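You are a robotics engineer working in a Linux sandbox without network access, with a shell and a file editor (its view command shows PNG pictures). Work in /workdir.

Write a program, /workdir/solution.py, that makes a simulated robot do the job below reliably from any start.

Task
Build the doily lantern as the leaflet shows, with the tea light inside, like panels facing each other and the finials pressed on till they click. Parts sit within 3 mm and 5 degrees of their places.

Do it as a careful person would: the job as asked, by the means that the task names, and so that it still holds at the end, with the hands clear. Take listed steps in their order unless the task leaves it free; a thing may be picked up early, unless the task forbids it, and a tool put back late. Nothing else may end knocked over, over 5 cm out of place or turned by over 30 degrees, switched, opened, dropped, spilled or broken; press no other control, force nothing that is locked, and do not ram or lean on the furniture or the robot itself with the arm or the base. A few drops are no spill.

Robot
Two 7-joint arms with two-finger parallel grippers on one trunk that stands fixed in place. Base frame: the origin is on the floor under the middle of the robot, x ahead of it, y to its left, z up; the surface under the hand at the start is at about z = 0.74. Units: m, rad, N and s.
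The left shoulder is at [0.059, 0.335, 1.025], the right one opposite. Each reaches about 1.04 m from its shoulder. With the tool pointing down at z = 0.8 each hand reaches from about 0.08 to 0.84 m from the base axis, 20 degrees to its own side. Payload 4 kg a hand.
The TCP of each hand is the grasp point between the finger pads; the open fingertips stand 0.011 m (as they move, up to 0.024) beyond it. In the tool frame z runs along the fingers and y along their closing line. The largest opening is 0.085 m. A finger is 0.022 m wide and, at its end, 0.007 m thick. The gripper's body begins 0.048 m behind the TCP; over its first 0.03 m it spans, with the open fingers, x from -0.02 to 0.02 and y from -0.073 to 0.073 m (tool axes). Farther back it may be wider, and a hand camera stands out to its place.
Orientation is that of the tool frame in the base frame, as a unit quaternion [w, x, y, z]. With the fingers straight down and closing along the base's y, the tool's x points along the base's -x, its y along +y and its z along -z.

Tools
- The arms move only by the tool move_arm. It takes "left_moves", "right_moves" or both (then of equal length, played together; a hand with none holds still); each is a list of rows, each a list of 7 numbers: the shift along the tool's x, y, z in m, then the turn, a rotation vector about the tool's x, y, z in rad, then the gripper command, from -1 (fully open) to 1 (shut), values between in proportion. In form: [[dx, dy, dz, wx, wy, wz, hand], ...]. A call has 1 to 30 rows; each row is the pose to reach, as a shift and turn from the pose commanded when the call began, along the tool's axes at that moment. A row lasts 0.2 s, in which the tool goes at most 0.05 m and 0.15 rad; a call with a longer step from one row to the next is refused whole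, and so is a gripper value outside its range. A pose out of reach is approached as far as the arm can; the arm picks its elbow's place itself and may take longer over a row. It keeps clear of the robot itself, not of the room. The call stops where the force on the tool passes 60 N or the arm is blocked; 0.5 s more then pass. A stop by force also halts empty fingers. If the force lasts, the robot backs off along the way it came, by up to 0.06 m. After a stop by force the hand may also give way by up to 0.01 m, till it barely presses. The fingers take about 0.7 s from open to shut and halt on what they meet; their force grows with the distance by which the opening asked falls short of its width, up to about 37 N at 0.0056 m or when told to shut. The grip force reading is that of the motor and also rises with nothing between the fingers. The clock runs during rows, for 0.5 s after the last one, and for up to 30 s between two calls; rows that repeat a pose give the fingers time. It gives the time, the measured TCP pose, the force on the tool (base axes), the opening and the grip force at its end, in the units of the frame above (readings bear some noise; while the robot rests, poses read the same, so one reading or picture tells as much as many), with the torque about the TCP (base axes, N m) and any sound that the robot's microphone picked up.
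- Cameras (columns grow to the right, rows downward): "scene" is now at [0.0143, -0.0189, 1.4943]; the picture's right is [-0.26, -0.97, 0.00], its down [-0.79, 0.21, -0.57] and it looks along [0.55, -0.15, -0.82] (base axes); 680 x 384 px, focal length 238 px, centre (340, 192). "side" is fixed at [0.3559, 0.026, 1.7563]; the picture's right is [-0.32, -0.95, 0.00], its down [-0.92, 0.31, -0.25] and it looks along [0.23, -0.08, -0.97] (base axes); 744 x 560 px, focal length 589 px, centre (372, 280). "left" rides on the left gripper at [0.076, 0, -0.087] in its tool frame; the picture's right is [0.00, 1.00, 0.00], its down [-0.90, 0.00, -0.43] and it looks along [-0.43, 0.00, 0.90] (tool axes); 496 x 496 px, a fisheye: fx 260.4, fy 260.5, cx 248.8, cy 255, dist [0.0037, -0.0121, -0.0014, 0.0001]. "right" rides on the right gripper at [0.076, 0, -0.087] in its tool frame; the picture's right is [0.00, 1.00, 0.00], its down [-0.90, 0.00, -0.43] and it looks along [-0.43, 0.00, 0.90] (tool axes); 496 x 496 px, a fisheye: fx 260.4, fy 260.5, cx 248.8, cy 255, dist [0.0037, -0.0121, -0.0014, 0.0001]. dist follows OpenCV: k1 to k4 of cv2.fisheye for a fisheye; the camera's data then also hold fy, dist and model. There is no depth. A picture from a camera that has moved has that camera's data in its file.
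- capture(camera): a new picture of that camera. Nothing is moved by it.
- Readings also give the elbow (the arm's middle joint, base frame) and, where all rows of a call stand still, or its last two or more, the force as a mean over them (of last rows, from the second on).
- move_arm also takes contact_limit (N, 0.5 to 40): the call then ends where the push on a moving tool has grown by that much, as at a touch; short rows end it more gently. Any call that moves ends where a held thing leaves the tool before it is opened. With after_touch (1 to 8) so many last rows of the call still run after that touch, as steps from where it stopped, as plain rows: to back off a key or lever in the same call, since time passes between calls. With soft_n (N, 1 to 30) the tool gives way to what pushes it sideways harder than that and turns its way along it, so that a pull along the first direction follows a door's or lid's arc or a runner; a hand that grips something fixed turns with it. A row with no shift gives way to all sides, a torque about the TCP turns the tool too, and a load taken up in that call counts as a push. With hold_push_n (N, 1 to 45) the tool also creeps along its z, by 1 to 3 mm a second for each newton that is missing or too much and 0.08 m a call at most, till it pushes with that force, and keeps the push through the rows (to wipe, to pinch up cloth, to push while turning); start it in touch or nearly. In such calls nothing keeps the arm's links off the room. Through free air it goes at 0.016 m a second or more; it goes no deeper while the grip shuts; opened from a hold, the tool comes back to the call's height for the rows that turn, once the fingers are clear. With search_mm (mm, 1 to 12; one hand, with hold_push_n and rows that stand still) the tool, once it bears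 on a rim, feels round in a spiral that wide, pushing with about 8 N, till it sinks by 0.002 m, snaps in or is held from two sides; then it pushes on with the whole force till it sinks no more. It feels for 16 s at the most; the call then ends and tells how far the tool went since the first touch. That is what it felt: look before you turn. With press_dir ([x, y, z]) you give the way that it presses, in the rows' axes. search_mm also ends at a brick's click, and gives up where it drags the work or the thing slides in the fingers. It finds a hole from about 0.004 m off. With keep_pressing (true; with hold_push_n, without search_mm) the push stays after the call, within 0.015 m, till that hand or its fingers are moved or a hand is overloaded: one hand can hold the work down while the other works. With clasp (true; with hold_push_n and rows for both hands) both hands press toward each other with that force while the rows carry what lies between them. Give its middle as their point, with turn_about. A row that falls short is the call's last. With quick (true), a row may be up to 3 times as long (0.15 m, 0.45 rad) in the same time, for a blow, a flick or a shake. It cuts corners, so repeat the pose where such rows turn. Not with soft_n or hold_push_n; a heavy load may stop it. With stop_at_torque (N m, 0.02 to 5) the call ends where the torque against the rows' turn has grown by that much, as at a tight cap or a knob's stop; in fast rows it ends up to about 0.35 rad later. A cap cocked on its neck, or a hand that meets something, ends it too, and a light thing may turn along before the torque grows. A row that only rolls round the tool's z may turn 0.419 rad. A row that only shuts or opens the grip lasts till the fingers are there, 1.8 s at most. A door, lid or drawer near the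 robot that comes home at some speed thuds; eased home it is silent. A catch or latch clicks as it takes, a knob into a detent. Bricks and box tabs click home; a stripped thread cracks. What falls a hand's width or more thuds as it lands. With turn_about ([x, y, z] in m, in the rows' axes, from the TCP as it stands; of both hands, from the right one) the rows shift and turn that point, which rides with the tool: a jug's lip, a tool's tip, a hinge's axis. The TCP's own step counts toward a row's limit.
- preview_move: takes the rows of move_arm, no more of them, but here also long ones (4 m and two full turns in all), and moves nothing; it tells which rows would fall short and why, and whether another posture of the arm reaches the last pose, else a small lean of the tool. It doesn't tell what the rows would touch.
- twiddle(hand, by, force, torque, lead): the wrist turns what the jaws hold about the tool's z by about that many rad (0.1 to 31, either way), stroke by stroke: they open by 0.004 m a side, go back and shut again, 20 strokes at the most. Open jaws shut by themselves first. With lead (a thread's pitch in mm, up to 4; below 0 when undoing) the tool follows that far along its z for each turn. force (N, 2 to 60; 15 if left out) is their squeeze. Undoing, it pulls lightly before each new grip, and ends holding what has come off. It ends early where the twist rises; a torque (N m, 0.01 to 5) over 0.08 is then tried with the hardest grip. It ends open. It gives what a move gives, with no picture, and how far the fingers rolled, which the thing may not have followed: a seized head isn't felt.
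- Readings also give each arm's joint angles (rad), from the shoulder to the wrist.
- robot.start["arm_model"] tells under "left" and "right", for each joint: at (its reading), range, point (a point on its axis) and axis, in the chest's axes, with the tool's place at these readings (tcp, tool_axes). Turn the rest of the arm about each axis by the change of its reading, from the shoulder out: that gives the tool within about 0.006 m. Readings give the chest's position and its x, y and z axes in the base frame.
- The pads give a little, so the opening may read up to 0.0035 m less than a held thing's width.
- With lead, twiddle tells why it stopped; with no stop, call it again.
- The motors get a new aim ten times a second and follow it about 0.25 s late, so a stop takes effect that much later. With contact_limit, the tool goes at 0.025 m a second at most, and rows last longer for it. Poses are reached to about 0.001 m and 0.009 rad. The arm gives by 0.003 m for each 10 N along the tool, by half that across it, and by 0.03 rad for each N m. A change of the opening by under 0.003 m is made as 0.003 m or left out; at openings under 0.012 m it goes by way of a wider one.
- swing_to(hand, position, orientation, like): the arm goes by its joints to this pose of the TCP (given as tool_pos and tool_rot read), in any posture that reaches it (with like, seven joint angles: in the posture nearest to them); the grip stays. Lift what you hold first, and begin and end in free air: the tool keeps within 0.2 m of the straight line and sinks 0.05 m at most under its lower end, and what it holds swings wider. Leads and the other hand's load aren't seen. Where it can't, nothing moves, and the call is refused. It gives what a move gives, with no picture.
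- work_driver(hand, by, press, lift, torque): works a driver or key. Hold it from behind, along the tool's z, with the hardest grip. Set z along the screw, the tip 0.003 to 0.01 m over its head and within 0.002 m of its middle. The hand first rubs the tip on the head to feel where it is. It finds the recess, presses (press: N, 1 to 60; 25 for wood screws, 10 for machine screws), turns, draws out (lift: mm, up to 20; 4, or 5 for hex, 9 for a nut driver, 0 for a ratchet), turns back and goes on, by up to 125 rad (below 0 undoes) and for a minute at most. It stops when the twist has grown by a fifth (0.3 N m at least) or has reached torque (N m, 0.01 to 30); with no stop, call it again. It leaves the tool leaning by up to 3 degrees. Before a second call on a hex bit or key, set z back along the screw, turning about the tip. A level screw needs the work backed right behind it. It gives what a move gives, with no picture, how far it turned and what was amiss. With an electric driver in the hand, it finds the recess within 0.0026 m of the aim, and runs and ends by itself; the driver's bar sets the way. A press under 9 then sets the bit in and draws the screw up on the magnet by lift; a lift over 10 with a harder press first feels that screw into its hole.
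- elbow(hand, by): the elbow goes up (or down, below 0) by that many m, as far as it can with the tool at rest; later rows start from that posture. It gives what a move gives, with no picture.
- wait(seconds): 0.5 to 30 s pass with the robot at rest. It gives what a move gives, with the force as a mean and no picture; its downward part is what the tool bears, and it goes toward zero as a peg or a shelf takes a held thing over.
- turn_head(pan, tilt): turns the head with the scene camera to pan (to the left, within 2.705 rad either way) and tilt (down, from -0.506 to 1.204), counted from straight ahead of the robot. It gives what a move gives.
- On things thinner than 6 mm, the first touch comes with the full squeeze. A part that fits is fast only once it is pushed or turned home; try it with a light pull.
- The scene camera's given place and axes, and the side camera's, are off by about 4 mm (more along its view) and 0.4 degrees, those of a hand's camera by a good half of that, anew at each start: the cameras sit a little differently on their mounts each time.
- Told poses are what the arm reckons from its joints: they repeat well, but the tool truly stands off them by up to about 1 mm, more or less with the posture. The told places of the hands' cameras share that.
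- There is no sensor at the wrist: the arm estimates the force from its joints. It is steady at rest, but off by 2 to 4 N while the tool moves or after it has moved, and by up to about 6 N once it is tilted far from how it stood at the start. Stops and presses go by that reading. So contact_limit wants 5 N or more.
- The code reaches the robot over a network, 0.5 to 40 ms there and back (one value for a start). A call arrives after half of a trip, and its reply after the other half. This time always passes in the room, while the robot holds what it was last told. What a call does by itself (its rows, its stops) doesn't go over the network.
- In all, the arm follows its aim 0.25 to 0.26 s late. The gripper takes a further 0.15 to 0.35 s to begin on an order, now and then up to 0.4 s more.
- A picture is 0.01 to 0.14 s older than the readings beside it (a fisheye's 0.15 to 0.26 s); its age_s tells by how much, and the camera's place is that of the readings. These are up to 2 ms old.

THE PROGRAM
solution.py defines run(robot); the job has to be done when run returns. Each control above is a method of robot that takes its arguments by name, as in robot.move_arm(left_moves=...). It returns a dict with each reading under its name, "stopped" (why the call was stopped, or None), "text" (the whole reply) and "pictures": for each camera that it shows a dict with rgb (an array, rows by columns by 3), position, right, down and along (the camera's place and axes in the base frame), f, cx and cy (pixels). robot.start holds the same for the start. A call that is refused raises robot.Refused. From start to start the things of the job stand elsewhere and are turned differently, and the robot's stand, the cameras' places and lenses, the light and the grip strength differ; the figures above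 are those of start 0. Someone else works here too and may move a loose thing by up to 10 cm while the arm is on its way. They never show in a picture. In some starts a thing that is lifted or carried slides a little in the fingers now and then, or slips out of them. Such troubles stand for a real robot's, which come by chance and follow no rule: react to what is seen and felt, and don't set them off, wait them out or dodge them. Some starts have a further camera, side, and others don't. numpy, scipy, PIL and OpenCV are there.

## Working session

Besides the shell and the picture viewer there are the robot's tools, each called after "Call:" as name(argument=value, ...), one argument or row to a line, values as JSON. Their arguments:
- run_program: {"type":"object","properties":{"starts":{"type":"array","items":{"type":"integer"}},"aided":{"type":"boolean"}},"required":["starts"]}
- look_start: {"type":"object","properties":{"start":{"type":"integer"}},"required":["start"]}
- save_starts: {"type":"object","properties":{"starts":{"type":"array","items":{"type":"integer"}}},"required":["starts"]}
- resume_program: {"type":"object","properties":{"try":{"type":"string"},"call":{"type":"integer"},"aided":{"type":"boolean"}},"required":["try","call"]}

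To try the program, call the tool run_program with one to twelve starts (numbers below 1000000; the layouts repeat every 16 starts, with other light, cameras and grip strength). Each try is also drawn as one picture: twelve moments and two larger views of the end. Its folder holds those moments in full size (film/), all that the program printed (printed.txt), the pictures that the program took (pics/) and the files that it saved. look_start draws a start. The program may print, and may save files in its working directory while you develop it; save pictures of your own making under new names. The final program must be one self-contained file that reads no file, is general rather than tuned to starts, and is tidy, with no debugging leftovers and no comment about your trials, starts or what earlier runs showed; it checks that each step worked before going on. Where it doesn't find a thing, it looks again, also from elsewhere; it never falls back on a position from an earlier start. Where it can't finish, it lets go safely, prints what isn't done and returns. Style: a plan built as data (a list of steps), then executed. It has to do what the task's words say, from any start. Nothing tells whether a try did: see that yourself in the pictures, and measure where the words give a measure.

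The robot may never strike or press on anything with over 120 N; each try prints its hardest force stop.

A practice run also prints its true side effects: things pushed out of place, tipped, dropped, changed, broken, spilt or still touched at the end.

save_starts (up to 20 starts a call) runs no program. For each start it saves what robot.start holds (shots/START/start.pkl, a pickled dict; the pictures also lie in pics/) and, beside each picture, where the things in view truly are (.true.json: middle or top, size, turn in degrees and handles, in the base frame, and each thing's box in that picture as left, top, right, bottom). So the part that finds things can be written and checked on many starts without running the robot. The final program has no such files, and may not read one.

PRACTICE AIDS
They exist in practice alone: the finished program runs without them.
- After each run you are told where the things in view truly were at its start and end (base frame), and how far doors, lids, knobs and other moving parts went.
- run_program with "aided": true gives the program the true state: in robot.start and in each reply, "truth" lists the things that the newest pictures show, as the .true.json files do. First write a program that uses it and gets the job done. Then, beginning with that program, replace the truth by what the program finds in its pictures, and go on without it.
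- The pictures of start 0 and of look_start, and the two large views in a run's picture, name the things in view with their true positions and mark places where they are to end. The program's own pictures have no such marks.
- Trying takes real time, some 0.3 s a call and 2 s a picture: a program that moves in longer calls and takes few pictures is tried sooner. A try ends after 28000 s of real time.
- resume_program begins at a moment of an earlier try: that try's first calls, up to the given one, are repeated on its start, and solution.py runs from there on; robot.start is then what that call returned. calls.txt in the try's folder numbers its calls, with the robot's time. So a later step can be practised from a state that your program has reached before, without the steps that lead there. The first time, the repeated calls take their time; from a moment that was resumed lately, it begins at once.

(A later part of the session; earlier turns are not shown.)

```bash
cd /workdir/dev; cat p6_scene.py p7_grips.py
```

```text
# ---------------------------------------------------------------- what is on the table

SURVEY = [('left', (.44, .04, 1.12), 50, 52), ('left', (.44, .04, 1.12), 0, 52), ('left', (.58, .16, 1.13), -110, 60),
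          ('left', (.44, .34, 1.12), -30, 50), ('right', (.56, -.16, 1.12), -70, 58),
          ('right', (.57, -.30, 1.12), -15, 60), ('right', (.43, -.38, 1.11), 25, 54),
          ('right', (.54, -.12, 1.12), 90, 52)]
SECOND_SURVEY = [('left', (.36, .20, 1.10), 10, 45), ('left', (.52, -.05, 1.10), -40, 58),
                 ('left', (.62, .30, 1.10), -70, 50), ('right', (.36, -.15, 1.10), -25, 45),
                 ('right', (.62, -.36, 1.10), 40, 60), ('right', (.62, -.10, 1.10), 60, 56)]
WORK_AREA = np.array([(.28, -.66), (.90, .42)])
ON_TABLE = spread((5, 5, .2), (.05, .05, 3))
LEAST_SCORE = {'post rack': .5, 'panel rack': .25, 'base': .45, 'roof': .62, 'finial': .62, 'tea light': .7}
LEAST_SHARE = 0.55


def part(name, local, parent=None):
    return Body(name, SHAPES[name], local, parent)


def level_spread(body, shift=5, angle=3):
    """Prior deviations of a body that may slide and turn on a level face."""
    up = np.abs(body.T[2, :3]) > 0.7
    return spread(np.where(up, .25, shift), np.where(up, angle, .1))


def laid_flat(shape, T):
    """The pose on the table with a level face that is nearest to T."""
    k = np.abs(T[2, :3]).argmax()
    axis = T[:3, k] * np.sign(T[2, k])
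    T = about(apply(T, shape.middle), turn(unit(np.cross(axis, EZ)), np.arccos(min(axis[2], 1)))) @ T
    return raised(T, TABLE - apply(T, shape.corners)[:, 2].min())


def lookalikes(body):
    """The poses that colours alone can hardly tell from the body's."""
    middle = body.shape.middle
    if body.name == 'post':
        level = body.T @ turn(EZ, heading(body.T[2, :2]))
        return [level @ about(middle, turn(EX, flip * DEG)) @ turn(EZ, roll * DEG)
                for flip in (0, 180) for roll in (0, 30, 60)]
    if body.name == 'finial':
        return [pose(body.middle, R) @ pose(-middle) for R in [np.eye(4)] + [spin @ LYING for spin in spins(6)]]
    return [body.T]


def walls(far, right):
    """The planes that bound the arms' room: one leaning back from the table at far, one upright at right."""
    back = -rotation(EY * LEAFLET_LEAN)[:, 0]
    return np.array([[*back, -back @ (far, 0, TABLE)], [0, 1, 0, -right]])


def lid(area, height):
    """An obstacle that keeps the arms above an area in which things may stand anywhere."""
    shape = Shape(box(area[:, 0], area[:, 1], (height - MM, height), WHITE, edged=False))
    shape.skin = thinned(shape.skin, .02)
    return Body('lid', shape, np.eye(4))


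class Scene:
    """The things on the table, as far as they have been seen."""

    def __init__(self, rig):
        self.rig, self.walls, self.bodies = rig, walls(.74, -.58), []
        self.lids = [lid(np.array([(.33, -.55), (.90, .50)]), .93)]

    def named(self, *names):
        return [b for b in self.bodies if b.name in names]

    def riders(self, body):
        return [b for b in self.bodies if body in b.lineage()[1:]]

    def look_from(self, hand, T):
        q = Space(self, hand, parked=True).posture([T], [hand.width])[1]
        if q is None or hand.load:
            return []
        travel(self, hand, T, q)
        return self.rig.look(hand.name)

    def look_around(self, places):
        views = []
        for name, lens, azimuth, pitch in places:
            hand = self.rig.hands[name]
            views += self.look_from(hand, camera_at(np.array(lens), 0, azimuth * DEG, pitch * DEG))
        return views

    def survey(self):
        """Finds the whole kit, and how the hands' cameras sit."""
        views = self.look_around(SURVEY)
        try:
            self.identify(views)
        except Trouble:
            self.bodies = []
            self.identify(views + self.look_around(SECOND_SURVEY))
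        self.lids = []
        self.read_grooves(self.named('post'), views)

    def is_free(self, body, T):
        """Whether a body at T would stand clear of the other things."""
        others = [b for b in self.bodies if body not in b.lineage() and not b.held]
        points = np.vstack([apply(b.T, np.vstack([b.shape.skin, b.shape.middle])) for b in others] + [np.zeros((0, 3))])
        behind = [apply(inv(b.T), T[:3, 3]) for b in self.named('leaflet')]
        return (box_distance(apply(inv(T), points), body.shape.boxes).min() > -3 * MM
                and not any(x > 0 and abs(y) < .25 for x, y, _ in behind))

    def matches(self, views, body, area):
        """The scores and poses at which a body, with what it carries, could be in an area; the best first."""
        group, small, start = [body] + self.riders(body), body.shape.radius < 0.04, body.T
        period = {'base': 90, 'roof': 90, 'tea light': 1}.get(body.name, 180) if len(group) == 1 else 360
        turns = np.arange(0, period, 30 if small else 6) * DEG
        for score, motion in itertools.islice(search(views, group, area, turns, .003 if small else .005), 12):
            if self.is_free(body, motion @ start):
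                body.put(motion @ start)
                near = body.middle[:2] + np.array([[-.012], [.012]])
                for _, nudge in itertools.islice(search(views, group, near, np.arange(-6, 7, 2) * DEG, .002), 1):
                    yield score, nudge @ motion @ start

    def add(self, views, name, T, area=WORK_AREA, contents=()):
        body = part(name, raised(T, TABLE))
        self.bodies = self.bodies + [body] + [part(n, local, body) for n, local in contents]
        score, T = next(self.matches(views, body, area), (0, None))
        if score < LEAST_SCORE[name]:
            raise Trouble(f'the {name} was not found')
        body.put(T)
        return body

    def calibrate(self, views, free, anchors=(), reaches=(6, 4, 2.5)):
        hands = self.rig.hands.values()
        pads = [Body('pads', OPEN_PADS, np.eye(4), hand) for hand in hands]
        cameras = {**{h.mount: spread(2.5, .35) for h in hands}, **{v: spread(.3, .04) for v in views}}
        return fit(views, {**free, **cameras}, self.bodies, pads + list(anchors), reaches)

    def identify(self, views):
        self.bodies, upright = [], np.eye(4)
        for view in views:
            view.allow_for([])
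        self.base, roof = self.add(views, 'base', upright), self.add(views, 'roof', upright)
        self.calibrate(views, {b: ON_TABLE for b in self.bodies})
        post_rack = self.add(views, 'post rack', upright,
                             contents=[('post', pose((0, .048 * k, RACK_FLOOR))) for k in np.arange(4) - 1.5])
        panel_rack = self.add(views, 'panel rack', upright,
                              contents=[('pink panel', pose((0, .038 * k, RACK_FLOOR))) for k in np.arange(4) - 1.5])
        posts, panels = self.riders(post_rack), self.riders(panel_rack)
        free = {b: ON_TABLE for b in self.bodies if b.parent is None}
        self.calibrate(views, free, posts)
        for panel in panels:
            panel.name = paper_colour(views, panel, self.bodies)
            panel.shape = SHAPES[panel.name]
            self.find_lean(views, panel)
        if len(self.named('pink panel')) != 2:
            raise Trouble('the colours of the panels could not be told apart')
        free.update({b: spread((.7, .7, .3), (.2, .2, 1)) for b in posts})
        free.update({b: spread((1, 1, .3), (1, .2, 1)) for b in panels})
        self.calibrate(views, free, reaches=(2.5, 2))
        farthest = {b: apply(b.T, b.shape.corners)[:, 0].max() for b in self.bodies}
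        leaflet = part('leaflet', find_leaflet(views, max(.68, farthest[roof] - .03)))
        self.bodies.append(leaflet)
        self.walls = walls(max(leaflet.T[0, 3], *farthest.values()) + .04, table_edge(views))
        area = np.array([WORK_AREA[0], (WORK_AREA[1, 0], max(post_rack.T[1, 3], panel_rack.T[1, 3]) + .06)])
        finials = [self.add(views, 'finial', RESTS['finial'][0], area) for _ in range(4)]
        tea = self.add(views, 'tea light', upright, area)
        for finial in finials:
            self.orient(views, finial)
        fit(views, {tea: ON_TABLE}, self.bodies, reaches=(3, 2))

    def best_fit(self, views, body, poses, deviations, reaches=(5, 3, 2)):
        """Fits a body from each of these poses and keeps the best; returns the share of its outline found."""
        results, riders = [], self.riders(body)
        for T in poses:
            body.put(T, body.parent)
            results.append((share(fit(views, {body: deviations}, self.bodies, riders, reaches), body, *riders),
                            body.local))
        found, body.local = max(results, key=first)
        return found

    def find_lean(self, views, panel):
        """Finds to which side a panel leans in its slot."""
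        return self.best_fit(views, panel, [levelled(panel.T) @ turn(EX, a * DEG) for a in (-3.5, 0, 3.5)],
                             spread((1, .7, .3), (1, .2, 1)), (4, 2.5, 2))

    def orient(self, views, body, count=6):
        """Finds which way round a lying finial points."""
        poses = [about(body.middle, spin) @ body.T for spin in spins(count)]
        return self.best_fit(views, body, poses, level_spread(body, 3, 25), (3, 2, 1.5))

    def viewpoints(self, hand, points, azimuths, distances, pitches, space, dislike=lambda eye: 0, count=3):
        """The best few poses and postures from which a hand's camera sees the points, with their costs."""
        placed = [(b.shape, b.T) for b in self.bodies] + space.blinds
        target, options, best = points.mean(0) + EZ * 0.02, [], []
        for azimuth, distance, pitch in itertools.product(azimuths, distances, pitches):
            T = camera_at(target, distance, azimuth, pitch * DEG)
            options.append((4 * distance + dislike((T @ LENS)[:3, 3]), T))
        for cost, T in sorted(options, key=first):
            limit = best[-1][0] if len(best) == count else np.inf
            if cost < limit:
                effort, q = space.posture([T], [OPEN], margin=0.025)
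                if cost + effort < limit:
                    cost += effort + 3 * (1 - in_sight(placed, (T @ LENS)[:3, 3], points).mean())
                    best = sorted(best + [(cost, hand, T, q)], key=first)[:count]
        return best

    def look_at(self, points, azimuths, distances=(.2, .25, .3), pitches=(35, 48, 60)):
        """A view of the points by the empty hand that gets the best one."""
        options = [option for hand in self.rig.hands.values() if not hand.load for option in
                   self.viewpoints(hand, points, azimuths, distances, pitches, Space(self, hand, parked=True), count=1)]
        if not options:
            return []
        _, hand, T, q = min(options, key=first)
        hand.open_to(OPEN)
        travel(self, hand, T, q)
        return self.rig.look(hand.name)

    def confirm(self, views, body):
        """Measures a body and its carrier anew; they have to be about where they were."""
        carrier, before = body.lineage()[-1], body.T
        free = {body: level_spread(body, 1, 1), **{v: spread(.5, .05) for v in views}}
        free[carrier] = level_spread(carrier, 2.5, 10 if body.name == 'finial' else 1.5)
        others = [b for b in self.riders(carrier) if b is not body]
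        tally = fit(views, free, self.bodies, others)
        found = share(tally, body)
        if body.name == 'finial':
            found = self.orient(views, body, 2)
        elif body is not carrier and body.name != 'post':
            found = self.find_lean(views, body)
        log('confirm', body.name, '%.2f %.2f' % (found, share(tally, carrier, *others)), show(inv(before) @ body.T))
        if body is not carrier and share(tally, carrier, body, *others) < LEAST_SHARE:
            raise Astray(carrier, 'is not where it was')
        if found < LEAST_SHARE:
            raise Astray(body, 'is not where it was')

    def stayed(self, views, rack, slot, height):
        """Whether a rack still stands on the table after a part was drawn that high out of one of its slots."""
        start, inward = rack.T, unit((rack.T[:3, 3] - slot) * (1, 1, 0))
        edge = start[:3, 3] + inward * np.abs(rack.shape.corners[:, 1]).max()
        tipped = [about(edge, rotation(np.cross(EZ, inward) * h / norm(edge - slot))) @ start
                  for h in (height / 2, height)]
        hanging = self.best_fit(views, rack, tipped + [raised(start, height)], spread(2, (2, 1, 1)))
        risen = apply(rack.T @ inv(start), slot)[2] - slot[2]
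        standing = self.best_fit(views, rack, [start], spread((2, 2, .2), (.1, .1, 1)))
        log('  rack standing %.2f hanging %.2f risen %.1f' % (standing, hanging, risen * 1000), show(inv(start) @ rack.T))
        if risen > .006 and hanging > standing + .1:
            rack.put(start)
            return False
        return True

    def circle_round(self, spot, radius, azimuths, distances, pitches):
        points = spot + circle(radius, .01)
        return [view for azimuth in azimuths
                for view in self.look_at(points, (azimuth + np.arange(-40, 41, 20)) * DEG, distances, pitches)]

    def refind(self, body):
        """Looks for a thing that was moved or dropped: round its last place first, then everywhere."""
        start, spot, reach = (body.local, body.parent), np.r_[body.middle[:2], TABLE], np.array([[-1], [1]])
        height = max(apply(b.T, b.shape.corners)[:, 2].max() for b in [body] + self.riders(body))
        self.lids = [lid(spot[:2] + .15 * reach, min(height, TABLE + .19))]
        views = self.circle_round(spot, .08, (0, 110, -110), (.3, .36), (55, 70))
        for area in (np.clip(spot[:2] + .22 * reach, *WORK_AREA), WORK_AREA):
            if area is WORK_AREA:
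                views += self.look_around(SURVEY)
            found = self.locate(views, body, area)
            if .25 < found < .72:
                views += self.circle_round(body.middle, body.shape.radius, (55, -55), (.22, .27), (45, 60))
                found = self.locate(views, body, body.middle[:2] + .1 * reach)
            if found > .5:
                break
            body.local, body.parent = start
        else:
            raise Trouble(f'the {body.name} was not found again')
        self.lids = []
        if body.name == 'post' and body.parent is None:
            self.read_grooves([body], views)

    def locate(self, views, body, area):
        """Tries a body in its last seats, flat on the table and in free attitudes; returns how well the best fits."""
        results = [(0, body.local, body.parent)]

        def note(found):
            log('  match %.2f' % found, body.parent and body.parent.name, show(body.T))
            results.append((found, body.local, body.parent))

        for view in views:
            view.allow_for([b for b in self.bodies if body not in b.lineage()])
        for seat in [seat for seat in body.seats if seat.parent]:
            body.put(seat.T, seat.parent)
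            note(.1 + (self.find_lean(views, body) if seat.parent.name == 'panel rack'
                       else self.best_fit(views, body, [seat.T], spread(1, 1))))
        for rest in RESTS.get(body.name, [np.eye(4)]) if body.name not in ('post', *PANELS) else []:
            body.put(raised(rest, TABLE))
            for score, T in list(itertools.islice(self.matches(views, body, area), 3)):
                body.put(T)
                note(.3 * (score - 1) + (self.orient(views, body) if lean(rest) > 1
                                         else self.best_fit(views, body, [T], level_spread(body))))
        for score, T in tumble(views, body, area)[:3] if body.name in LONE_PROBES else []:
            body.put(T)
            found = self.best_fit(views, body, lookalikes(body), spread(4, 6), (6, 4, 2.5, 2))
            if self.is_free(body, body.T):
                note(.3 * (score - 1) + found - .06)
                flat = laid_flat(body.shape, body.T)
                if abs(apply(flat, body.shape.middle)[2] - body.middle[2]) < .006:
                    body.put(flat)
                    note(.3 * (score - 1) + self.best_fit(views, body, [flat], level_spread(body)))
        found, body.local, body.parent = max(results, key=first)
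        log('refound', body.name, show(body.T), '%.2f' % found)
        return found

    def read_grooves(self, posts, views=()):
        """Looks at posts from their corners until it is plain which of their faces have the grooves."""
        views, unsure = list(views), list(posts)
        for side in (45, -45, 25, -25, 70, -70):
            facing = wrap(heading(unsure[0].T[:, 1]), np.pi / 2)
            points = np.array([apply(p.T, EZ * .107) for p in unsure])
            fresh = self.look_at(points, facing + (side + np.array([-10, 0, 10])) * DEG,
                                 pitches=(25, 35, 45))
            if fresh:
                fit(views + fresh, {**{p: level_spread(p, .7, 1) for p in posts}, fresh[0]: spread(1.5, .2)},
                    self.bodies, reaches=(4, 2.5, 2))
            views += fresh
            for post in list(unsure):
                quarters, certainty = groove_turn(views, post, self.bodies)
                log('groove', quarters, round(certainty, 2))
                if certainty > 0.6:
                    post.local = post.local @ turn(EZ, quarters * np.pi / 2)
                    unsure.remove(post)
            if not unsure:
                return
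        raise Trouble('the grooves of a post could not be made out')


# ---------------------------------------------------------------- grips and the choice among them

class Grip:
    """Where the tool stands on a part: its fingertips reach depth past the origin of a frame on the part.

    A grip with spare height is made with the fingertips on the table, and lets go that far above a panel's seat.
    """

    def __init__(self, frame, depth, width, opening, cost=0.0, spare=0.0):
        self.width, self.opening, self.widths, self.cost, self.spare = width, opening, (width, opening), cost, spare
        self.local = frame @ pose(EZ * (depth - tip_length(width)))


def on_axis(height, azimuth, tilt):
    return pose(EZ * height) @ tool_axes(azimuth * DEG, tilt * DEG)


def end_grip(tilt, lowest, width, opening, cost=0.0):
    """A grip from above whose lowest pad corner is at a given height of the part."""
    aside = .006 * np.clip(tilt / 24, -1, 1)
    frame = on_axis(lowest + (PAD - abs(aside)) * abs(np.sin(tilt * DEG)), 0, tilt) @ pose(-EX * aside)
    return Grip(frame, 0, width, opening, cost + (tilt / 20) ** 2)


def side_grips(azimuths, tilt, reach, lowest, *sizes):
    """Slanting grips that can take a part as it lies, since the pads go no more than reach past its axis."""
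    s, c = np.sin(tilt * DEG), np.cos(tilt * DEG)
    depth = (reach - PAD * abs(c)) / s
    return [Grip(on_axis(lowest + depth * c + PAD * s, azimuth, sign * tilt), depth, *sizes)
            for azimuth in azimuths for sign in (1, -1)]


def post_sides(tilt, lowest, cost):
    return side_grips((0, 90, 180, 270), tilt, .0078, lowest, .018, .034, cost)


def panel_edges(tilt, lowest, cost):
    return side_grips([90], tilt, .0013, lowest, .082, OPEN, cost, .045)


def finial_sides(tilt, lowest, cost):
    return side_grips([0], tilt, .0067, lowest, .0158, .032, cost)


GRIPS = {
    'base': [end_grip(tilt, DECK + .001, .0436, .062) for tilt in (-24, -16, -8, 0, 8, 16, 24)],
    'tea light': [end_grip(tilt, .0085, .038, .056) for tilt in (-32, -24, -16, -8, 0, 8, 16, 24, 32)],
    'post': [Grip(on_axis(.1235, azimuth, tilt), depth, .018, .034, cost + ((tilt - 15) / 40) ** 2)
             for azimuth in (0, 90, 180, 270) for tilt in (-52, -40, -25, -10, 5, 18, 30, 40, 52)
             for depth, cost in ((.022, 0), (.008, .6))]
    + post_sides(45, .085, 1.1) + post_sides(65, .09, 1.2) + post_sides(90, .095, 1.4) + post_sides(50, .05, 1.6),
    **dict.fromkeys(PANELS, [Grip(on_axis(PANEL_HEIGHT, 0, tilt), .022, .003, .018, ((tilt - 5) / 25) ** 2)
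                             for tilt in (-30, -15, 0, 10, 20, 30)]
                    + panel_edges(90, .096, 1) + panel_edges(72, .085, 1.3) + panel_edges(55, .085, 1.8)),
    'roof': [end_grip(tilt, .029, .022, .040) for tilt in (-36, -24, -12, 0, 12, 24, 36)],
    'finial': finial_sides(80, -.002, 0) + finial_sides(70, -.002, 0) + finial_sides(58, -.004, .2)
    + finial_sides(45, -.005, .4) + finial_sides(32, -.004, .2)
    + [end_grip(tilt, .002, .0158, .032, .3) for tilt in (-16, 0, 16)],
}
SHIFTING_GRIPS = {
    'post': [grip for tilt in (60, 90, 130) for lowest in (.015, .055) for grip in post_sides(tilt, lowest, 1.8)],
    **dict.fromkeys(PANELS, panel_edges(90, .045, 1) + panel_edges(90, .07, 1.2) + panel_edges(65, .05, 1.8)),
    'finial': [grip for tilt in (90, 102, 115, 130, 145) for grip in finial_sides(tilt, -.003, (tilt - 90) / 100)]
    + [Grip(pose(EZ * .011) @ turn(EX, a * DEG) @ DOWN @ pose(EX * x), .004, .022, .038, .8)
       for a in (90, -90) for x in (-.005, .005)],
}
FLIPS = spins(2) + [about(EZ * PANEL_HEIGHT / 2, turn(axis, np.pi)) for axis in (EX, EY)]
SYMMETRY = {'base': spins(4), 'roof': spins(4), 'tea light': spins(24), 'finial': spins(24), 'post': spins(1),
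            **dict.fromkeys(PANELS, FLIPS)}
ROUND_HANDLED = ('base', 'roof')
RISE = {'base': .03, 'tea light': .045, 'post': .055, 'roof': .035, 'finial': .035, **dict.fromkeys(PANELS, .04)}


class Reach:
    """A way for a hand to be at a part: the tool's pose, the part's turn, and the pose and posture before that."""

    def __init__(self, cost=np.inf, T=None, spin=None, before=None, q=None):
        self.cost, self.T, self.spin, self.before, self.q = cost, T, spin, before, q


def above(tool, height):
    """The pose from which the fingers come down square to their closing line."""
    return shifted(tool, unit(EZ - tool[2, 1] * tool[:3, 1]) * height)


def reach(space, T, hold, widths, turns, rise, approach=raised):
    """The best way to have a part at T, turned in one of the ways given, with the tool at hold on it."""
    best, slant = Reach(), .15 if len(turns) > 4 else .7
    for spin in turns:
        tool = T @ spin @ hold
        if tool[2, 2] < 0.1 and abs(tool[2, 1]) < slant:
            cost, q = space.posture([approach(tool, rise), tool], widths)
            if cost < best.cost:
                best = Reach(cost, tool, spin, approach(tool, rise), q)
    return best
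```

```bash
cd /workdir/dev; cat p8_build.py
```

```text
# ---------------------------------------------------------------- taking parts and putting them in

class Seat(Body):
    """A place for a part, which waits at the height hover above it and slides in from the height entry."""

    def __init__(self, name, local, parent=None, entry=0.0, hover=.035, turns=None):
        super().__init__(name, SHAPES[name], local, parent)
        self.entry, self.hover, self.turns = entry, hover, turns or SYMMETRY[name]


SEATS = {'tea light': (pose((0, 0, DECK)), .0074, .04), 'post': (pose((-PITCH, -PITCH, .008)), .020, .045),
         **dict.fromkeys(PANELS, (pose((0, -PITCH, DECK)), .110, .15)), 'roof': (pose((0, 0, .138)), .0193, .045),
         'finial': (pose((-PITCH, -PITCH, .145)), .0123, .035)}
MOUTHS = {'tea light': circle(.023, .001), 'post': border(.011, .011, .002), 'roof': border(.05, .05, .011),
          **dict.fromkeys(PANELS, grid((-.039, .039), 0, (.003, .015))), 'finial': grid(0, 0, (-.002, .002, .006, .024))}
PECKS = [np.zeros(2)] * 2 + [np.array([np.cos(2.4 * k), np.sin(2.4 * k)]) * 0.4 * MM * np.sqrt(k) for k in range(1, 23)]


def grip_spread(body, slide=1.5, swing=2.0):
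    """Prior deviations of a held body, which can slide and swing between the pads but hardly across them."""
    across = np.abs(body.local[1, :3])
    return spread(.4 + slide * np.sqrt(np.maximum(1 - across ** 2, 0)), .6 + swing * across)


def slips(body):
    """Poses to which a held part may have slid or swung between the pads."""
    tool = body.parent.T
    closing, pads = tool[:3, 1], apply(tool, EZ * .012)
    aside = unit(np.cross(closing, EZ))
    moves = [pose(-EZ * d) for d in (-.008, .006, .012, .018)] + [pose(aside * d) for d in (-.008, .008)]
    return [move @ body.T for move in moves + [about(pads, turn(closing, a * DEG)) for a in (-12, -6, 6, 12)]]


class Handler:
    """Takes parts and puts them into seats or on the table."""

    def __init__(self, scene):
        self.scene, self.rig, self.hands = scene, scene.rig, list(scene.rig.hands.values())
        self.tried = []

    def way_to_take(self, hand, body, grip, space=None):
        """The way to a part, and the tool's pose on that part once it is held."""
        space = space or Space(self.scene, hand, [body], parked=True)
        turns = spins(24) if body.name in ROUND_HANDLED else SYMMETRY[body.name]
        way = reach(space, body.T, grip.local, grip.widths, turns, RISE[body.name], above)
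        return way, way.spin @ grip.local if way.q is not None and body.name in ROUND_HANDLED else grip.local

    def way_to_put(self, hand, seat, grip, hold, space=None):
        space, spare = space or Space(self.scene, hand, parked=True), grip.spare if seat.parent else 0
        return reach(space, raised(seat.T, spare), hold, grip.widths, seat.turns, seat.hover - spare)

    def choose(self, bodies, seat, grips, limit=np.inf):
        """The hand, part and grip with which a seat is filled most easily, or None. Tried ones count for less."""
        best, least = None, limit
        for hand in self.hands:
            spaces = {b: Space(self.scene, hand, [b], parked=True) for b in bodies}
            for grip in sorted(grips, key=lambda g: g.cost):
                cost = grip.cost + .4 * self.tried.count((hand, grip)) + .1 * [h for h, _ in self.tried].count(hand)
                if cost < least:
                    way, hold, body = min((self.way_to_take(hand, b, grip, spaces[b]) + (b,) for b in bodies),
                                          key=lambda option: option[0].cost)
                    cost += way.cost
                    if cost < least:
                        cost += self.way_to_put(hand, seat, grip, hold, spaces[body]).cost
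                    if cost < least:
                        best, least = (hand, body, grip), cost
        log('choose', seat.name, best and (best[0].name, grips.index(best[2])), round(least, 2))
        return best

    def take(self, hand, body, grip):
        scene, rise = self.scene, RISE[body.name]
        way, hold = self.way_to_take(hand, body, grip)
        self.tried.append((hand, grip))
        hand.open_to(grip.opening)
        travel(scene, hand, way.before, way.q)
        scene.confirm(self.rig.look(hand.name), body)
        tool, rack = body.T @ way.spin @ grip.local, body.parent
        if gap(tool, way.T)[1] > 12 * DEG:
            raise Trouble(f'the {body.name} lies another way round')
        hand.move(above(tool, rise - .005))
        if hand.move(tool, step=.005, contact_limit=8) and hand.T[2, 3] > tool[2, 3] + .002:
            hand.move(above(tool, rise))
            raise Astray(body.lineage()[-1], 'was in the way of the fingers')
        if grip.spare:
            hand.move(raised(tool, -.005), step=.001, contact_limit=5)
            log('  table', show(inv(tool) @ hand.T), hand.force)
        hand.open_to(max(grip.width - .006, 0))
        hand.stay(2)
        if not max(grip.width - .0035, .0012) < hand.width < grip.width + .0015:
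            hand.open_to(grip.opening)
            hand.move(above(tool, rise))
            raise Astray(body.lineage()[-1], 'was missed by the grip')
        body.seats = [Seat(body.name, levelled(body.local), rack, rack.shape.corners[:, 2].max() - RACK_FLOOR, rise)
                      if rack else Seat(body.name, laid_flat(body.shape, body.T))]
        hand.load, hand.grip, hand.held_width = body, grip, hand.width
        body.parent, body.local = hand, inv(hold)
        if rack:
            self.draw_out(hand, body.seats[0])
        else:
            hand.move(raised(tool, .02), step=.005)
        hand.move(raised(hand.aim, rise - .02), step=.015)
        for _ in range(6):
            if Space(scene, hand).box_gaps(body.T, body.shape.boxes).min() < .004:
                hand.rise(.025)

    def draw_out(self, hand, slot):
        """Lifts the load out of its slot, leaning it a little inward so that it cannot wedge and take the rack along."""
        body, rack, pivot = hand.load, slot.parent, apply(slot.T, EZ * slot.entry / 2)
        inward = unit((rack.T[:3, 3] - pivot) * (1, 1, 0))
        for angle in (1.2, -.5, 2.5):
            axis = (hand.aim @ body.local)[:3, 2]
            start = about(pivot, rotation(np.cross(axis, EZ + inward * angle * DEG))) @ hand.aim
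            hand.move(start, raised(start, .02), step=.003)
            if self.scene.stayed(self.rig.look(hand.name), rack, pivot, .02):
                return
            hand.move(start, step=.002, contact_limit=8)
        self.let_go(hand, slot.T, rack)
        raise Astray(rack, f'came along with a {body.name}')

    def let_go(self, hand, T, parent=None):
        body, hand.load = hand.load, None
        hand.open_to(hand.grip.opening)
        body.put(T, parent)
        hand.rise(RISE[body.name])

    def put(self, hand, seat):
        """Carries the load to a seat and leaves it there."""
        body = hand.load
        way = self.way_to_put(hand, seat, hand.grip, inv(body.local))
        if way.q is None:
            raise Trouble(f'the {body.name} cannot be brought to its place')
        body.seats = [body.seats[0], seat]
        travel(self.scene, hand, way.before, way.q)
        if seat.parent:
            self.insert(hand, seat, way.spin)
        else:
            self.lay(hand, seat.T @ way.spin)

    def lay(self, hand, T):
        body = hand.load
        tool = T @ inv(body.local)
        hand.move(raised(tool, .008), step=.005, contact_limit=10)
        hand.move(raised(tool, -.001), step=.002, contact_limit=8)
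        self.let_go(hand, T)
        self.scene.confirm(self.rig.look(hand.name), body)

    def watch(self, hand, seat):
        """Brings the other hand's camera to where it sees the seat from aside; returns the cameras to use."""
        other, points = hand.other, apply(raised(seat.T, seat.entry), MOUTHS[seat.name])
        space = Space(self.scene, other, sinking=seat.hover)
        own = unit(np.cross(hand.T[:3, 1], EZ))
        other.open_to(OPEN)
        for _, _, T, q in self.scene.viewpoints(other, points, np.arange(0, 360, 20) * DEG, (.2, .25, .3), (20, 35, 50),
                                                space, lambda eye: 2 * (unit(eye - points.mean(0)) @ own) ** 2):
            if try_routes(self.scene, other, T, q):
                return hand.name, other.name
        log('no watcher')
        return hand.name,

    def measure(self, hand, carrier, cameras, thorough):
        """Measures the held part against the thing that it goes into, and what stands in that."""
        scene, body, riders = self.scene, hand.load, self.scene.riders(carrier)
        views, reaches = self.rig.look(*cameras), (6, 4, 2.5, 2) if thorough else (4, 2.5, 2)
        posts = [b for b in riders if b.name == 'post' and carrier is scene.base]
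        for post in posts:
            post.local = post.seats[-1].local
        free = {body: grip_spread(body), carrier: spread((2, 2, .7), (.1, .1, 1))}
        free.update({v: spread(1.2, .2) for v in views[1:]})
        free.update({p: spread((.3, .3, .1), (.15, .15, .7)) for p in posts})
        held, stood, anchors = body.local, carrier.T, [b for b in riders if b not in posts]
        tally = fit(views, free, scene.bodies, anchors, reaches)
        if share(tally, carrier, *riders) < LEAST_SHARE:
            carrier.put(stood)
            body.local = held
            raise Astray(carrier, 'is not where it was')
        if thorough:
            unmoved = body.local
            slid = scene.best_fit(views, body, slips(body), grip_spread(body, 3, 3))
            log('  slips %.2f %.2f' % (share(tally, body), slid), show(inv(unmoved) @ body.local))
            if slid > share(tally, body) + (.12 if body.name == 'finial' else .04):
                tally = fit(views, free, scene.bodies, anchors, (2.5, 2))
            else:
                body.local = unmoved
        log('  measure', body.name, '%.2f' % share(tally, body), show(inv(held) @ body.local), '| %.2f' % share(tally, carrier, *riders), show(inv(stood) @ carrier.T))

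    def mouth(self, seat):
        """The pose of a seat, moved along with the posts that flank or carry it."""
        posts = [p for p in self.scene.named('post') if p.parent is seat.parent is self.scene.base]
        tops = [(apply(p.T, EZ * POST_LENGTH), apply(p.seats[-1].T, EZ * POST_LENGTH)) for p in posts]
        shifts = [true - ideal for true, ideal in tops if norm((ideal - seat.T[:3, 3])[:2]) < .07]
        return shifted(seat.T, np.mean(shifts, 0) * (1, 1, 0)) if shifts and seat.name != 'post' else seat.T

    def insert(self, hand, seat, spin):
        """Lines the load up by sight, pecks round the mouth of the seat till it enters, and lowers it home."""
        body, entry, floor, entered = hand.load, seat.entry, hand.grip.spare, 0
        target = lambda height: raised(self.mouth(seat) @ spin @ inv(body.local), height)
        height = lambda: body.T[2, 3] - seat.T[2, 3]
        cameras = self.watch(hand, seat)
        self.measure(hand, seat.parent, cameras, True)
        hand.move(target(seat.hover - .01))
        if hand.move(target(entry + .004), step=.004, contact_limit=8) and height() > entry + .005:
            body.put(raised(body.T, entry - height()), hand)
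            hand.move(raised(hand.aim, .005), step=.005)
        for attempt, peck in enumerate(PECKS):
            if attempt % 3 == 0 or attempt == 1:
                self.measure(hand, seat.parent, cameras, attempt % 6 == 1)
            start = shifted(target(entry + .0025), seat.T[:3, :2] @ peck)
            hand.settle(start, apply(start @ body.local, np.zeros(3)))
            start = hand.aim
            hand.move(raised(start, -.008), step=.0015, contact_limit=6)
            log('  peck', seat.name, attempt, show(inv(self.mouth(seat)) @ body.T @ inv(spin)), hand.force)
            if height() < entry - .003:
                for limit in (8, 12, 18):
                    left = height() - floor
                    if left > (.006 if seat.name == 'finial' else .0018):
                        hand.move(raised(hand.aim, -left - .002), step=.004 if left > .01 else .002, contact_limit=limit)
                log('  lowered', seat.name, attempt, show(inv(seat.T) @ body.T @ inv(spin)), hand.force)
                entered += height() < min(entry - .006, floor + .025)
                if height() < floor + (.009 if seat.name == 'finial' else .003) or entered > 1:
                    break
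            hand.move(raised(start, .0015), step=.005)
        else:
            hand.move(target(seat.hover), step=.01)
            raise Trouble(f'the {seat.name} would not go in')
        self.let_go(hand, seat.T @ spin, seat.parent)
        self.check_seated(body, self.rig.look(*cameras))

    def check_seated(self, body, views):
        scene, ideal = self.scene, body.local
        free = {body: spread((1, 1, 2), (1, 1, 2)), **{v: spread(1, .15) for v in views}}
        others = [b for b in scene.riders(body.parent) if b is not body]
        found = share(fit(views, free, scene.bodies, [body.parent] + others, (4, 2.5, 2)), body)
        log('  placed', body.name, '%.2f' % found, show(inv(ideal) @ body.local), groove_turn(views, body, scene.bodies) if body.name == 'post' else '')
        off, body.local = gap(ideal, body.local)[0], ideal
        if body.name != 'finial' and (found < LEAST_SHARE or off > .003):
            raise Astray(body, 'does not sit in its place')

    def press(self, finial):
        """Presses a finial down with one fingertip of a shut hand until it clicks."""
        scene = self.scene
        hold = pose((0, 0, .022)) @ DOWN @ pose((0, .0035, -tip_length(0)))
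        ways = [(reach(Space(scene, hand, [finial], parked=True), finial.T, hold, [0], spins(12), .035), hand)
                for hand in self.hands]
        way, hand = min(ways, key=lambda option: option[0].cost + 2 * norm(option[1].T[:3, 3] - finial.middle))
        if way.q is None:
            raise Trouble('a finial cannot be reached from above')
        hand.open_to(0)
        travel(scene, hand, way.before, way.q)
        for force in (22, 32, 45):
            hand.move(raised(way.T, .008), step=.005, contact_limit=8)
            touched = hand.move(raised(way.T, -.005), step=.0015, contact_limit=6)
            log('  touch', show(inv(way.T) @ hand.T), hand.force)
            if touched:
                hand.stay(8, hold_push_n=force)
                log('  press', force, show(inv(way.T) @ hand.T), hand.force, self.rig.clicks)
            hand.move(raised(hand.aim, .008), step=.004)
            if self.rig.clicks or not touched:
                break
        hand.move(way.before, step=.01)
        if not self.rig.clicks:
            raise Astray(finial, 'did not click')
```

```bash
cd /workdir/dev; cat p9_plan.py trace.py cache.py t7.py g2.py fake.py off.py
```

```text
# ---------------------------------------------------------------- the job

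LANTERN = Shape(box(.064, .064, (0, .167), BROWN, edged=False), box(.011, .011, (.167, .186), BRASS, edged=False))
ROOM_AROUND = {'finial': (.045, .10), 'tea light': (.025, .04), 'roof': (.02, .05)}
TRIES = 8


def room_around(shape, T, body):
    """The distance on the table between a shape at T and a body."""
    frame = flat_pose(*T[:2, 3], 0, heading(T[:, np.abs(T[2, :3]).argmin()]))
    corners = apply(inv(frame) @ T, shape.corners)
    outline = np.array([[corners.min(0) - EZ, corners.max(0) + EZ]])
    return box_distance(apply(inv(frame) @ body.T, body.shape.skin), outline)[0]


class Builder(Handler):
    """The steps of the job. Each can be called again after it has run into trouble."""

    def __init__(self, robot):
        super().__init__(Scene(Rig(robot)))
        self.site, self.lost = None, []

    def loose(self, but):
        return [b for b in self.scene.bodies if b.parent is None and b is not but]

    def site_cost(self, T):
        cost = norm((T[:2, 3] - (.49, -.06)) / (.07, .12)) ** 2 + (wrap(heading(T[:, 0]), np.pi / 2) / (25 * DEG)) ** 2
        for body in self.loose(but=self.scene.base):
            room = room_around(LANTERN, T, body)
            least, wish = ROOM_AROUND.get(body.name, (.045, .08))
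            cost += 1.5 * np.clip((wish - room) / (wish - least), 0, 1)
            if room < least:
                cost += {'finial': 1, 'tea light': 3, 'roof': 6}.get(body.name, 100)
        return cost

    def clear_places(self, body, T):
        """Poses on the table with room all round for a part that rests as it does at T, the nearest first."""
        others, lantern, places = self.loose(but=body), Body('lantern', LANTERN, self.site), []
        for x, y, _ in grid(np.arange(.36, .70, .02), np.arange(-.48, .12, .02), 0):
            middle = apply(T, body.shape.middle)
            place = shifted(T, (x - middle[0], y - middle[1], 0))
            room = min(room_around(body.shape, place, lantern) - .10, *[room_around(body.shape, place, b) for b in others])
            if room > .02:
                places.append((.3 * norm(middle[:2] - (x, y)) + np.hypot(x - .5, (y + .2) / 2) - 5 * min(room, .055), place))
        chosen = []
        for _, place in sorted(places, key=first):
            if all(gap(place, other)[0] > .05 for other in chosen):
                chosen.append(place)
        return chosen[:4]

    def table_seats(self, body, T):
        """Seats on the table for a part that has lain at T. A post is stood up if possible, a panel never."""
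        flat = laid_flat(body.shape, T)
        attitudes = [(pose(np.r_[flat[:2, 3], TABLE]), spins(12))] if body.name == 'post' else []
        attitudes += [(flat, None)] if lean(flat) > 1 or body.name not in ('post', *PANELS) else []
        return [Seat(body.name, place, turns=turns) for T, turns in attitudes for place in self.clear_places(body, T)]

    def shift(self, body, seats):
        """Moves a part to the first of these seats that can be reached; says whether there was one."""
        for seat in seats:
            choice = self.choose([body], seat, GRIPS[body.name] + SHIFTING_GRIPS.get(body.name, []))
            if choice:
                self.take(*choice)
                self.put(choice[0], seat)
                return True
        return False

    def put_aside(self, hand):
        """Puts the load back where it came from, or else on the table."""
        body = hand.load
        for seat in [body.seats[0]] + self.table_seats(body, body.seats[0].T):
            if self.way_to_put(hand, seat, hand.grip, inv(body.local)).q is not None:
                return self.put(hand, seat)
        raise Trouble(f'the {body.name} cannot be put down')

    def cramped(self, body):
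        """Whether a part lies in the lantern's way, or could hardly be taken once the lantern stands beside it."""
        room = room_around(LANTERN, self.site, body)
        if body.name != 'finial' or not ROOM_AROUND['finial'][0] < room < .12:
            return room < ROOM_AROUND[body.name][0]
        gone = [body, self.scene.base] + self.scene.named('roof', 'tea light')
        spaces = [Space(self.scene, hand, gone, parked=True, extra=[Body('lantern', LANTERN, self.site)])
                  for hand in self.hands]
        return all(self.way_to_take(space.hand, body, grip, space)[0].cost > 1.5
                   for space in spaces for grip in GRIPS['finial'][:6])

    # ---- the steps

    def survey(self):
        self.scene.survey()

    def choose_site(self):
        base = self.scene.base
        sites = [pose(p) for p in grid(np.arange(.41, .62, .015), np.arange(-.30, .08, .015), TABLE)]
        self.site = min([(self.site_cost(base.T) - 2, base.T)] + [(self.site_cost(T), T) for T in sites], key=first)[1]
        log('site', show(base.T), self.site_cost(base.T), '->', show(self.site), self.site_cost(self.site))

    def make_room(self):
        for body in self.loose(but=self.scene.base):
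            if body.name in ROOM_AROUND and self.cramped(body):
                self.shift(body, self.table_seats(body, body.T))

    def site_base(self):
        base = self.scene.base
        if norm((base.T - self.site)[:2, 3]) > .015 or abs(wrap(heading(base.T[:, 0] @ inv(self.site).T), np.pi / 2)) > .1:
            if all(room_around(LANTERN, self.site, b) > .008 for b in self.loose(but=base)):
                self.shift(base, [Seat('base', self.site)])
        base.local = self.site = flat_pose(*base.T[:2, 3], TABLE, wrap(heading(base.T[:, 0]), np.pi / 2))

    def install(self, name, quarter):
        """Fills one seat of the lantern; returns the part that sits in it."""
        base = self.scene.base
        local, entry, hover = SEATS[name]
        seat, parts = Seat(name, turn(EZ, quarter * np.pi / 2) @ local, base, entry, hover), self.scene.named(name)
        for body in parts:
            if body.parent is base and gap(body.T, seat.T)[0] < .01:
                return body
        spare = [b for b in parts if b.parent is not base]
        fallen = [b for b in spare if b.seats and b.seats[-1].parent is base]
        hand = next((hand for hand in self.hands if hand.load), None) or self.fetch(fallen or spare, seat)
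        body, self.rig.clicks = hand.load, 0
        self.put(hand, seat)
        return body

    def fetch(self, parts, seat):
        """Takes one of the parts so that it can be brought to the seat, laying it down elsewhere first if need be."""
        for limit in (3, 4, np.inf):
            choice = self.choose(parts, seat, GRIPS[seat.name], limit)
            if choice:
                self.take(*choice)
                return choice[0]
            any(self.shift(body, self.table_seats(body, body.T)) for body in parts if body.parent is None)
        raise Trouble(f'no {seat.name} can be brought to its place')

    def cap(self, quarter):
        finial = self.install('finial', quarter)
        if not self.rig.clicks:
            self.press(finial)

    def finish(self):
        for hand in self.hands:
            hand.open_to(OPEN)
            park(self.scene, hand)

    def recover(self, trouble):
        """Finds again what went astray, and frees the hands unless their load can still be used."""
        if isinstance(trouble, Astray) and trouble.body not in self.lost:
            self.lost.append(trouble.body)
        for hand in self.hands:
            if hand.T[2, 3] < 1.0:
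                hand.rise(.06)
        while self.lost:
            self.scene.refind(self.lost[0])
            self.lost.pop(0)
        for hand in self.hands:
            if hand.load and not (isinstance(trouble, Astray) and hand.load.seats[-1].parent is self.scene.base):
                self.put_aside(hand)

    def perform(self, action, arguments):
        trouble, self.tried = None, []
        for _ in range(TRIES):
            try:
                if trouble:
                    self.recover(trouble)
                return action(self, *arguments)
            except Trouble as error:
                trouble = error
                log('TROUBLE', trouble)
        raise trouble


PLAN = [('find the parts', Builder.survey),
        ('choose where to build', Builder.choose_site),
        ('make room for the base', Builder.make_room),
        ('set the base within reach', Builder.site_base),
        ('make room round the base', Builder.make_room),
        ('put the tea light in the ring', Builder.install, 'tea light', 0),
        *[('stand a post in its socket', Builder.install, 'post', k) for k in (1, 2, 0, 3)],
        *[('slide in a pink panel', Builder.install, 'pink panel', k) for k in (1, 3)],
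        *[('slide in a blue panel', Builder.install, 'blue panel', k) for k in (0, 2)],
        ('lay the roof on the pins', Builder.install, 'roof', 0),
        *[('press on a finial', Builder.cap, k) for k in (1, 2, 0, 3)],
        ('take the hands away', Builder.finish)]


def run(robot):
    builder = Builder(robot)
    for k, (title, action, *arguments) in enumerate(PLAN):
        log('==', title)
        try:
            builder.perform(action, arguments)
        except Trouble as trouble:
            print('Stopped:', title, trouble)
            return


import pickle, time as _time
_n=[0]
def _wrap_rig():
    call,look=Rig.call,Rig.look
    def c(self,control,**a):
        ag=''
        if control=='swing_to':
            H=self.hands[a['hand']]; J,_,TT=H.kinematics.forward(np.linspace(H.q,a['like'],12))
            G=np.array([armgap(H,T,j[3]) for T,j in zip(TT,J)])
            ag='armgap min %s end %s'%((G.min(0)*1000).round().astype(int).tolist(),(G[-1]*1000).round().astype(int).tolist())
        try: r=call(self,control,**a)
        except Exception as e:
            _n[0]+=0; open('trace.txt','a').write('REFUSED %s %s %s %s\n'%(control,str(e)[:400],ag,np.round(a.get('position',0),3))); raise
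        _n[0]+=1
        h=a.get('hand') or ('left' if 'left_moves' in a else 'right')
        rows=a.get(h+'_moves'); opt={k:v for k,v in a.items() if 'moves' not in k and k not in('hand','position','orientation','like')}
        std=('time_s','left_','right_','chest','head pan','left joints','right joints','stops so far')
        extra=[l for l in r['text'].split('\n') if not l.startswith(std)]
        s='#%d t=%.0f %s %s %s %s -> p=%s F=%s w=%.1f g=%s %s'%(_n[0],r['time_s'],h[0].upper(),control[:5],('n%d d=%s'%(len(rows),(np.array(rows[-1][:3])*1000).round(1).tolist())) if rows else '',opt or '',
            (np.array(r[h+'_tool_pos'])*1000).round(1).tolist(),r[h+'_ft_force'],r[h+'_width']*1000,r[h+'_grasp_force'],' | '.join(extra)[:260]+ag)
        open('trace.txt','a').write(s+'\n'); self.last=r
        if VERBOSE[0]: print(s)
        return r
    def l(self,*cams):
        told={n:h.T.copy() for n,h in self.hands.items()}
        vs=look(self,*cams)
        for v in vs:
            _n[0]+=1; v.id=_n[0]
            d=dict(v.__dict__); d['rgb']=d['rgb'].astype(np.uint8); d['mount']=v.mount.local.copy(); d['readT']=told
            for k in list(d):
                if k in('image','linear','classes','nearest','known'): del d[k]
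            d['bodies']=[(b.name,b.seen_at(v),b.held) for b in _scene[0].bodies if b.name in SHAPES] if _scene else []
            pickle.dump(d,open('v%03d_%s.pkl'%(_n[0],v.camera),'wb')); open('trace.txt','a').write('#%d look %s\n'%(_n[0],v.camera))
        return vs
    Rig.call,Rig.look=c,l
VERBOSE=[False]
_wrap_rig()
def show(T): return '%s mm rot %s'%((T[:3,3]*1000).round(2),(rotvec(T)/DEG).round(2))
np.set_printoptions(precision=3,suppress=True,linewidth=200)
def log(*a):
    s=' '.join(map(str,a)); open('trace.txt','a').write('LOG '+s+'\n'); open('log.txt','a').write('[%d %.0fs] '%(_n[0],_time.process_time())+s+'\n')
_scene=[]
_si=Scene.__init__
def _init(self,rig): _si(self,rig); _scene.append(self)
Scene.__init__=_init
def armgap(H,T,elbow):
    def pts(h,T,e):
        l=np.vstack([arm_line(h,T,e),apply(T,[EZ*.0])]); return [np.linspace(a,b,8) for a,b in zip(l,l[1:])]
    A,B=pts(H,T,elbow),pts(H.other,H.other.T,H.other.elbow)
    d=lambda a,b: norm(np.vstack(a)[:,None]-np.vstack(b)).min()
    return [d(A[:3],B[:3]),d(A[3:],B[:3]),d(A[:3],B[3:]),d(A[3:],B[3:])]
exec(open('g2.py').read())
for s in range(int(sys.argv[1]),16,2):
    rig=Rig(FakeRobot(s)); sc=Scene(rig); vs=survey_views(s)
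    for v in vs: v.mount=rig.hands[v.camera].mount
    sc.identify(vs)
    tb=true_bodies(s); print(s,max(min(norm(b.middle-t.middle) for b in sc.bodies if b.name==t.name) for t in tb).round(4),sc.walls[:,3].round(2),flush=True)
    tr=[b for b in true_bodies(s) if b.name=='post']
    for p in sc.posts:
        t=min(tr,key=lambda b:norm(b.middle-p.middle)); p.put(t.T,p.parent)
    pickle.dump(([(b.name,b.T,sc.bodies.index(b.parent) if b.parent else None) for b in sc.bodies],sc.walls),open(f'/workdir/shots/scene{s}.pkl','wb'))
# offline plan test: python t7.py starts...   (start>=100: random layout)
exec(open('/workdir/dev/g2.py').read())
OUT=[]
def log(*a):
    if a[0]=='choose': OUT.append('%s:%s%s=%s'%(a[1][:2],a[2][0][0] if a[2] else '-',a[2][1] if a[2] else '',a[3]))
    elif a[0] in('TROUBLE','no watcher'): OUT.append('<'+' '.join(map(str,a))+'>')
def load_scene(B,s):
    L,B.scene.walls=pickle.load(open(f'/workdir/shots/scene{s%16}.pkl','rb')); sc=B.scene; sc.bodies=[]; sc.lids=[]
    for n,T,p in L: b=part(n,T); b.put(T,sc.bodies[p] if p is not None else None); sc.bodies.append(b)
    sc.base=sc.named('base')[0]
    if s>=100:
        r=np.random.default_rng(s); mv=[b for b in sc.bodies if b.name in('base','roof','tea light','finial')]; leaf=sc.named('leaflet')[0]
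        done=[b for b in sc.bodies if b.parent is None and b not in mv]
        for b in sorted(mv,key=lambda b:-b.shape.radius):
            while 1:
                x=r.uniform(.37,.78); y={'base':r.uniform(-.18,.08),'roof':r.uniform(-.43,.02)}.get(b.name,r.uniform(-.45,.09))
                T=flat_pose(x,y,0,r.uniform(0,7))@shifted(b.T,-b.middle*(1,1,0))
                if all(room_around(b.shape,T,o)>.022 and (o is leaf or room_around(o.shape,o.T,part(b.name,T))>.022) for o in done) and (x<leaf.T[0,3] or y>leaf.T[1,3]+.25): break
            b.put(T); done.append(b)
        sc.walls=walls(max(leaf.T[0,3],*[apply(b.T,b.shape.corners)[:,0].max() for b in sc.bodies if b is not leaf])+.04,-sc.walls[1,3])
def fmove(h,*P,**k):
    T=P[-1]; h.T=h.aim=T; q,e,_,room=h.kinematics.inverse(T); i=np.abs(q-h.q).max(1).argmin(); h.q,h.elbow=q[i],e[i]
def fswing(h,T,q): h.T=h.aim=T; h.q=np.array(q); h.elbow=h.kinematics.forward(h.q[None])[0][0,3]; NS[0]+=1
def fopen(h,w): h.width=w
Hand.move,Hand.swing,Hand.open_to=fmove,fswing,fopen
NS=[0]
class Off(Builder):
    def survey(s): load_scene(s,S); [park(s.scene,h) for h in s.hands]
    def take(s,hand,body,grip):
        way,hold=s.way_to_take(hand,body,grip); hand.open_to(grip.opening); travel(s.scene,hand,way.before,way.q)
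        body.seats=[Seat(body.name,body.T)]; hand.width=grip.width; hand.load=body; hand.grip=grip; body.parent,body.local=hand,inv(hold)
    def lay(s,hand,T):
        hand.move(T@inv(hand.load.local)); s.let_go(hand,T); OUT.append('->(%.2f,%.2f)'%tuple(T[:2,3]))
    def insert(s,hand,seat,spin):
        s.watch(hand,seat); hand.move(raised(seat.T,hand.grip.spare)@spin@inv(hand.load.local)); s.let_go(hand,seat.T@spin,seat.parent)
    def press(s,f): pass
if __name__=='__main__':
  for S in map(int,sys.argv[1:]):
    B=Off(FakeRobot(S%16)); OUT.clear(); t=time.time(); NS[0]=0; TRIES=1
    for title,action,*a in PLAN:
        try: B.perform(getattr(Off,action.__name__),a)
        except Trouble as e: OUT.append('FAIL'); break
    print(S,'%.0fs %dsw'%(time.time()-t,NS[0]),*OUT,flush=True)
import glob,time,os
for f in ['p0_math','p1_shape','p1b_parts','p2_view','p3_arm','p4_space','p5_find','p6_scene','p7_grips','p8_build','p9_plan','fake','dbg']:
    if os.path.exists(f'/workdir/dev/{f}.py'): exec(compile(open(f'/workdir/dev/{f}.py').read(),f,'exec'))
import sys; sys.path.insert(0,'/workdir/dev')
from truth import truth
def survey_views(s): return lvs('%s_start%d/../%s_start%d/..//%s_start%d'%(('006' if s<8 else '007',s)*3),{}) if 0 else [lv(f,M) for M in [{}] for f in sorted(glob.glob('/workdir/runs/%s_start%d/v*.pkl'%('006' if s<8 else '007',s)))]
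def true_bodies(s):
    B=[];po=[];pa=[]
    for t in truth(s):
        x,y,z=t['centre']; a=t['yaw']*DEG; n=t['name']
        k={'lantern base':'base','lantern roof':'roof','tea light':'tea light'}.get(n)
        if k: B.append(Body(k,SHAPES[k],flat_pose(x,y,TABLE,a)))
        elif n=='lantern post': po.append(Body('post',SHAPES['post'],flat_pose(x,y,.745,a)))
        elif n=='doily panel': pa.append(Body('panel',None,flat_pose(x,y,z,a)@turn(EX,3.5*DEG)@pose((0,0,-.0545))))
        elif n=='brass finial': B.append(Body('finial',SHAPES['finial'],flat_pose(x,y,.7479,a)@turn(EY,np.pi/2)@pose((0,0,-.011))))
    po.sort(key=lambda b:b.T[1,3]); pa.sort(key=lambda b:b.T[1,3])
    for i,b in enumerate(pa): b.name='blue panel' if i<2 else 'pink panel'; b.shape=SHAPES[b.name]
    for n,L in(('post rack',po),('panel rack',pa)):
        c=np.mean([b.T[:3,3] for b in L],0); B.append(Body(n,SHAPES[n],flat_pose(c[0],c[1],TABLE,heading(L[-1].T[:3,3]-L[0].T[:3,3])-np.pi/2)))
    return B+po+pa

log=print

import re
def V(run,i): return lv(min(glob.glob(f'/workdir/runs/{run}/v*.pkl'),key=lambda f:abs(int(re.search(r'/v(\d+)_',f)[1])-i-.1)))
import pickle
class FakeRobot:
    class Refused(Exception): pass
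    def __init__(s,n): s.start=pickle.load(open(f'/workdir/shots/{n}/start.pkl','rb')); s.state=dict(s.start); s.log=[]
    def swing_to(s,hand,position,orientation,like):
        st=s.state; st[hand+'_tool_pos']=position; st[hand+'_tool_rot']=orientation; st[hand+'_joint angles']=like
        ch=pose(s.start['chest position'],np.array(s.start['chest axes']).T)
        st[hand+'_elbow']=Kinematics(s.start['arm_model'][hand],ch).forward(np.array([like]))[0][0,3]; s.log.append((hand,np.round(position,2)))
        return dict(st)
    def capture(s,camera): return s.start
import sys; sys.argv=['x']
exec(open('/workdir/dev/t7.py').read().replace("if __name__=='__main__':","if 0:"))
def upto(s):
    global S,TRIES; S=s; TRIES=1; B=Off(FakeRobot(S%16))
    for title,action,*a in PLAN:
        try: getattr(Off,action.__name__)(B,*a)
        except Trouble as e: print(s,title,a,e); break
    return B
def why(B,h,T,widths,ign=()):
    sp=Space(B.scene,h,ign,parked=True); q,e,w,room=h.kinematics.inverse(T); i=room.argmax()
    g=np.min([sp.gaps(T,e[i],x) for x in widths],0); g[[2,3,6,7]]-=.004; g[8:]-=.008
    return 'room %.2f bend %.2f q7 %.2f gap %.0f@%d'%(room[i],abs(q[i,3]),q[i,6],g.min()*1000,g.argmin())
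```

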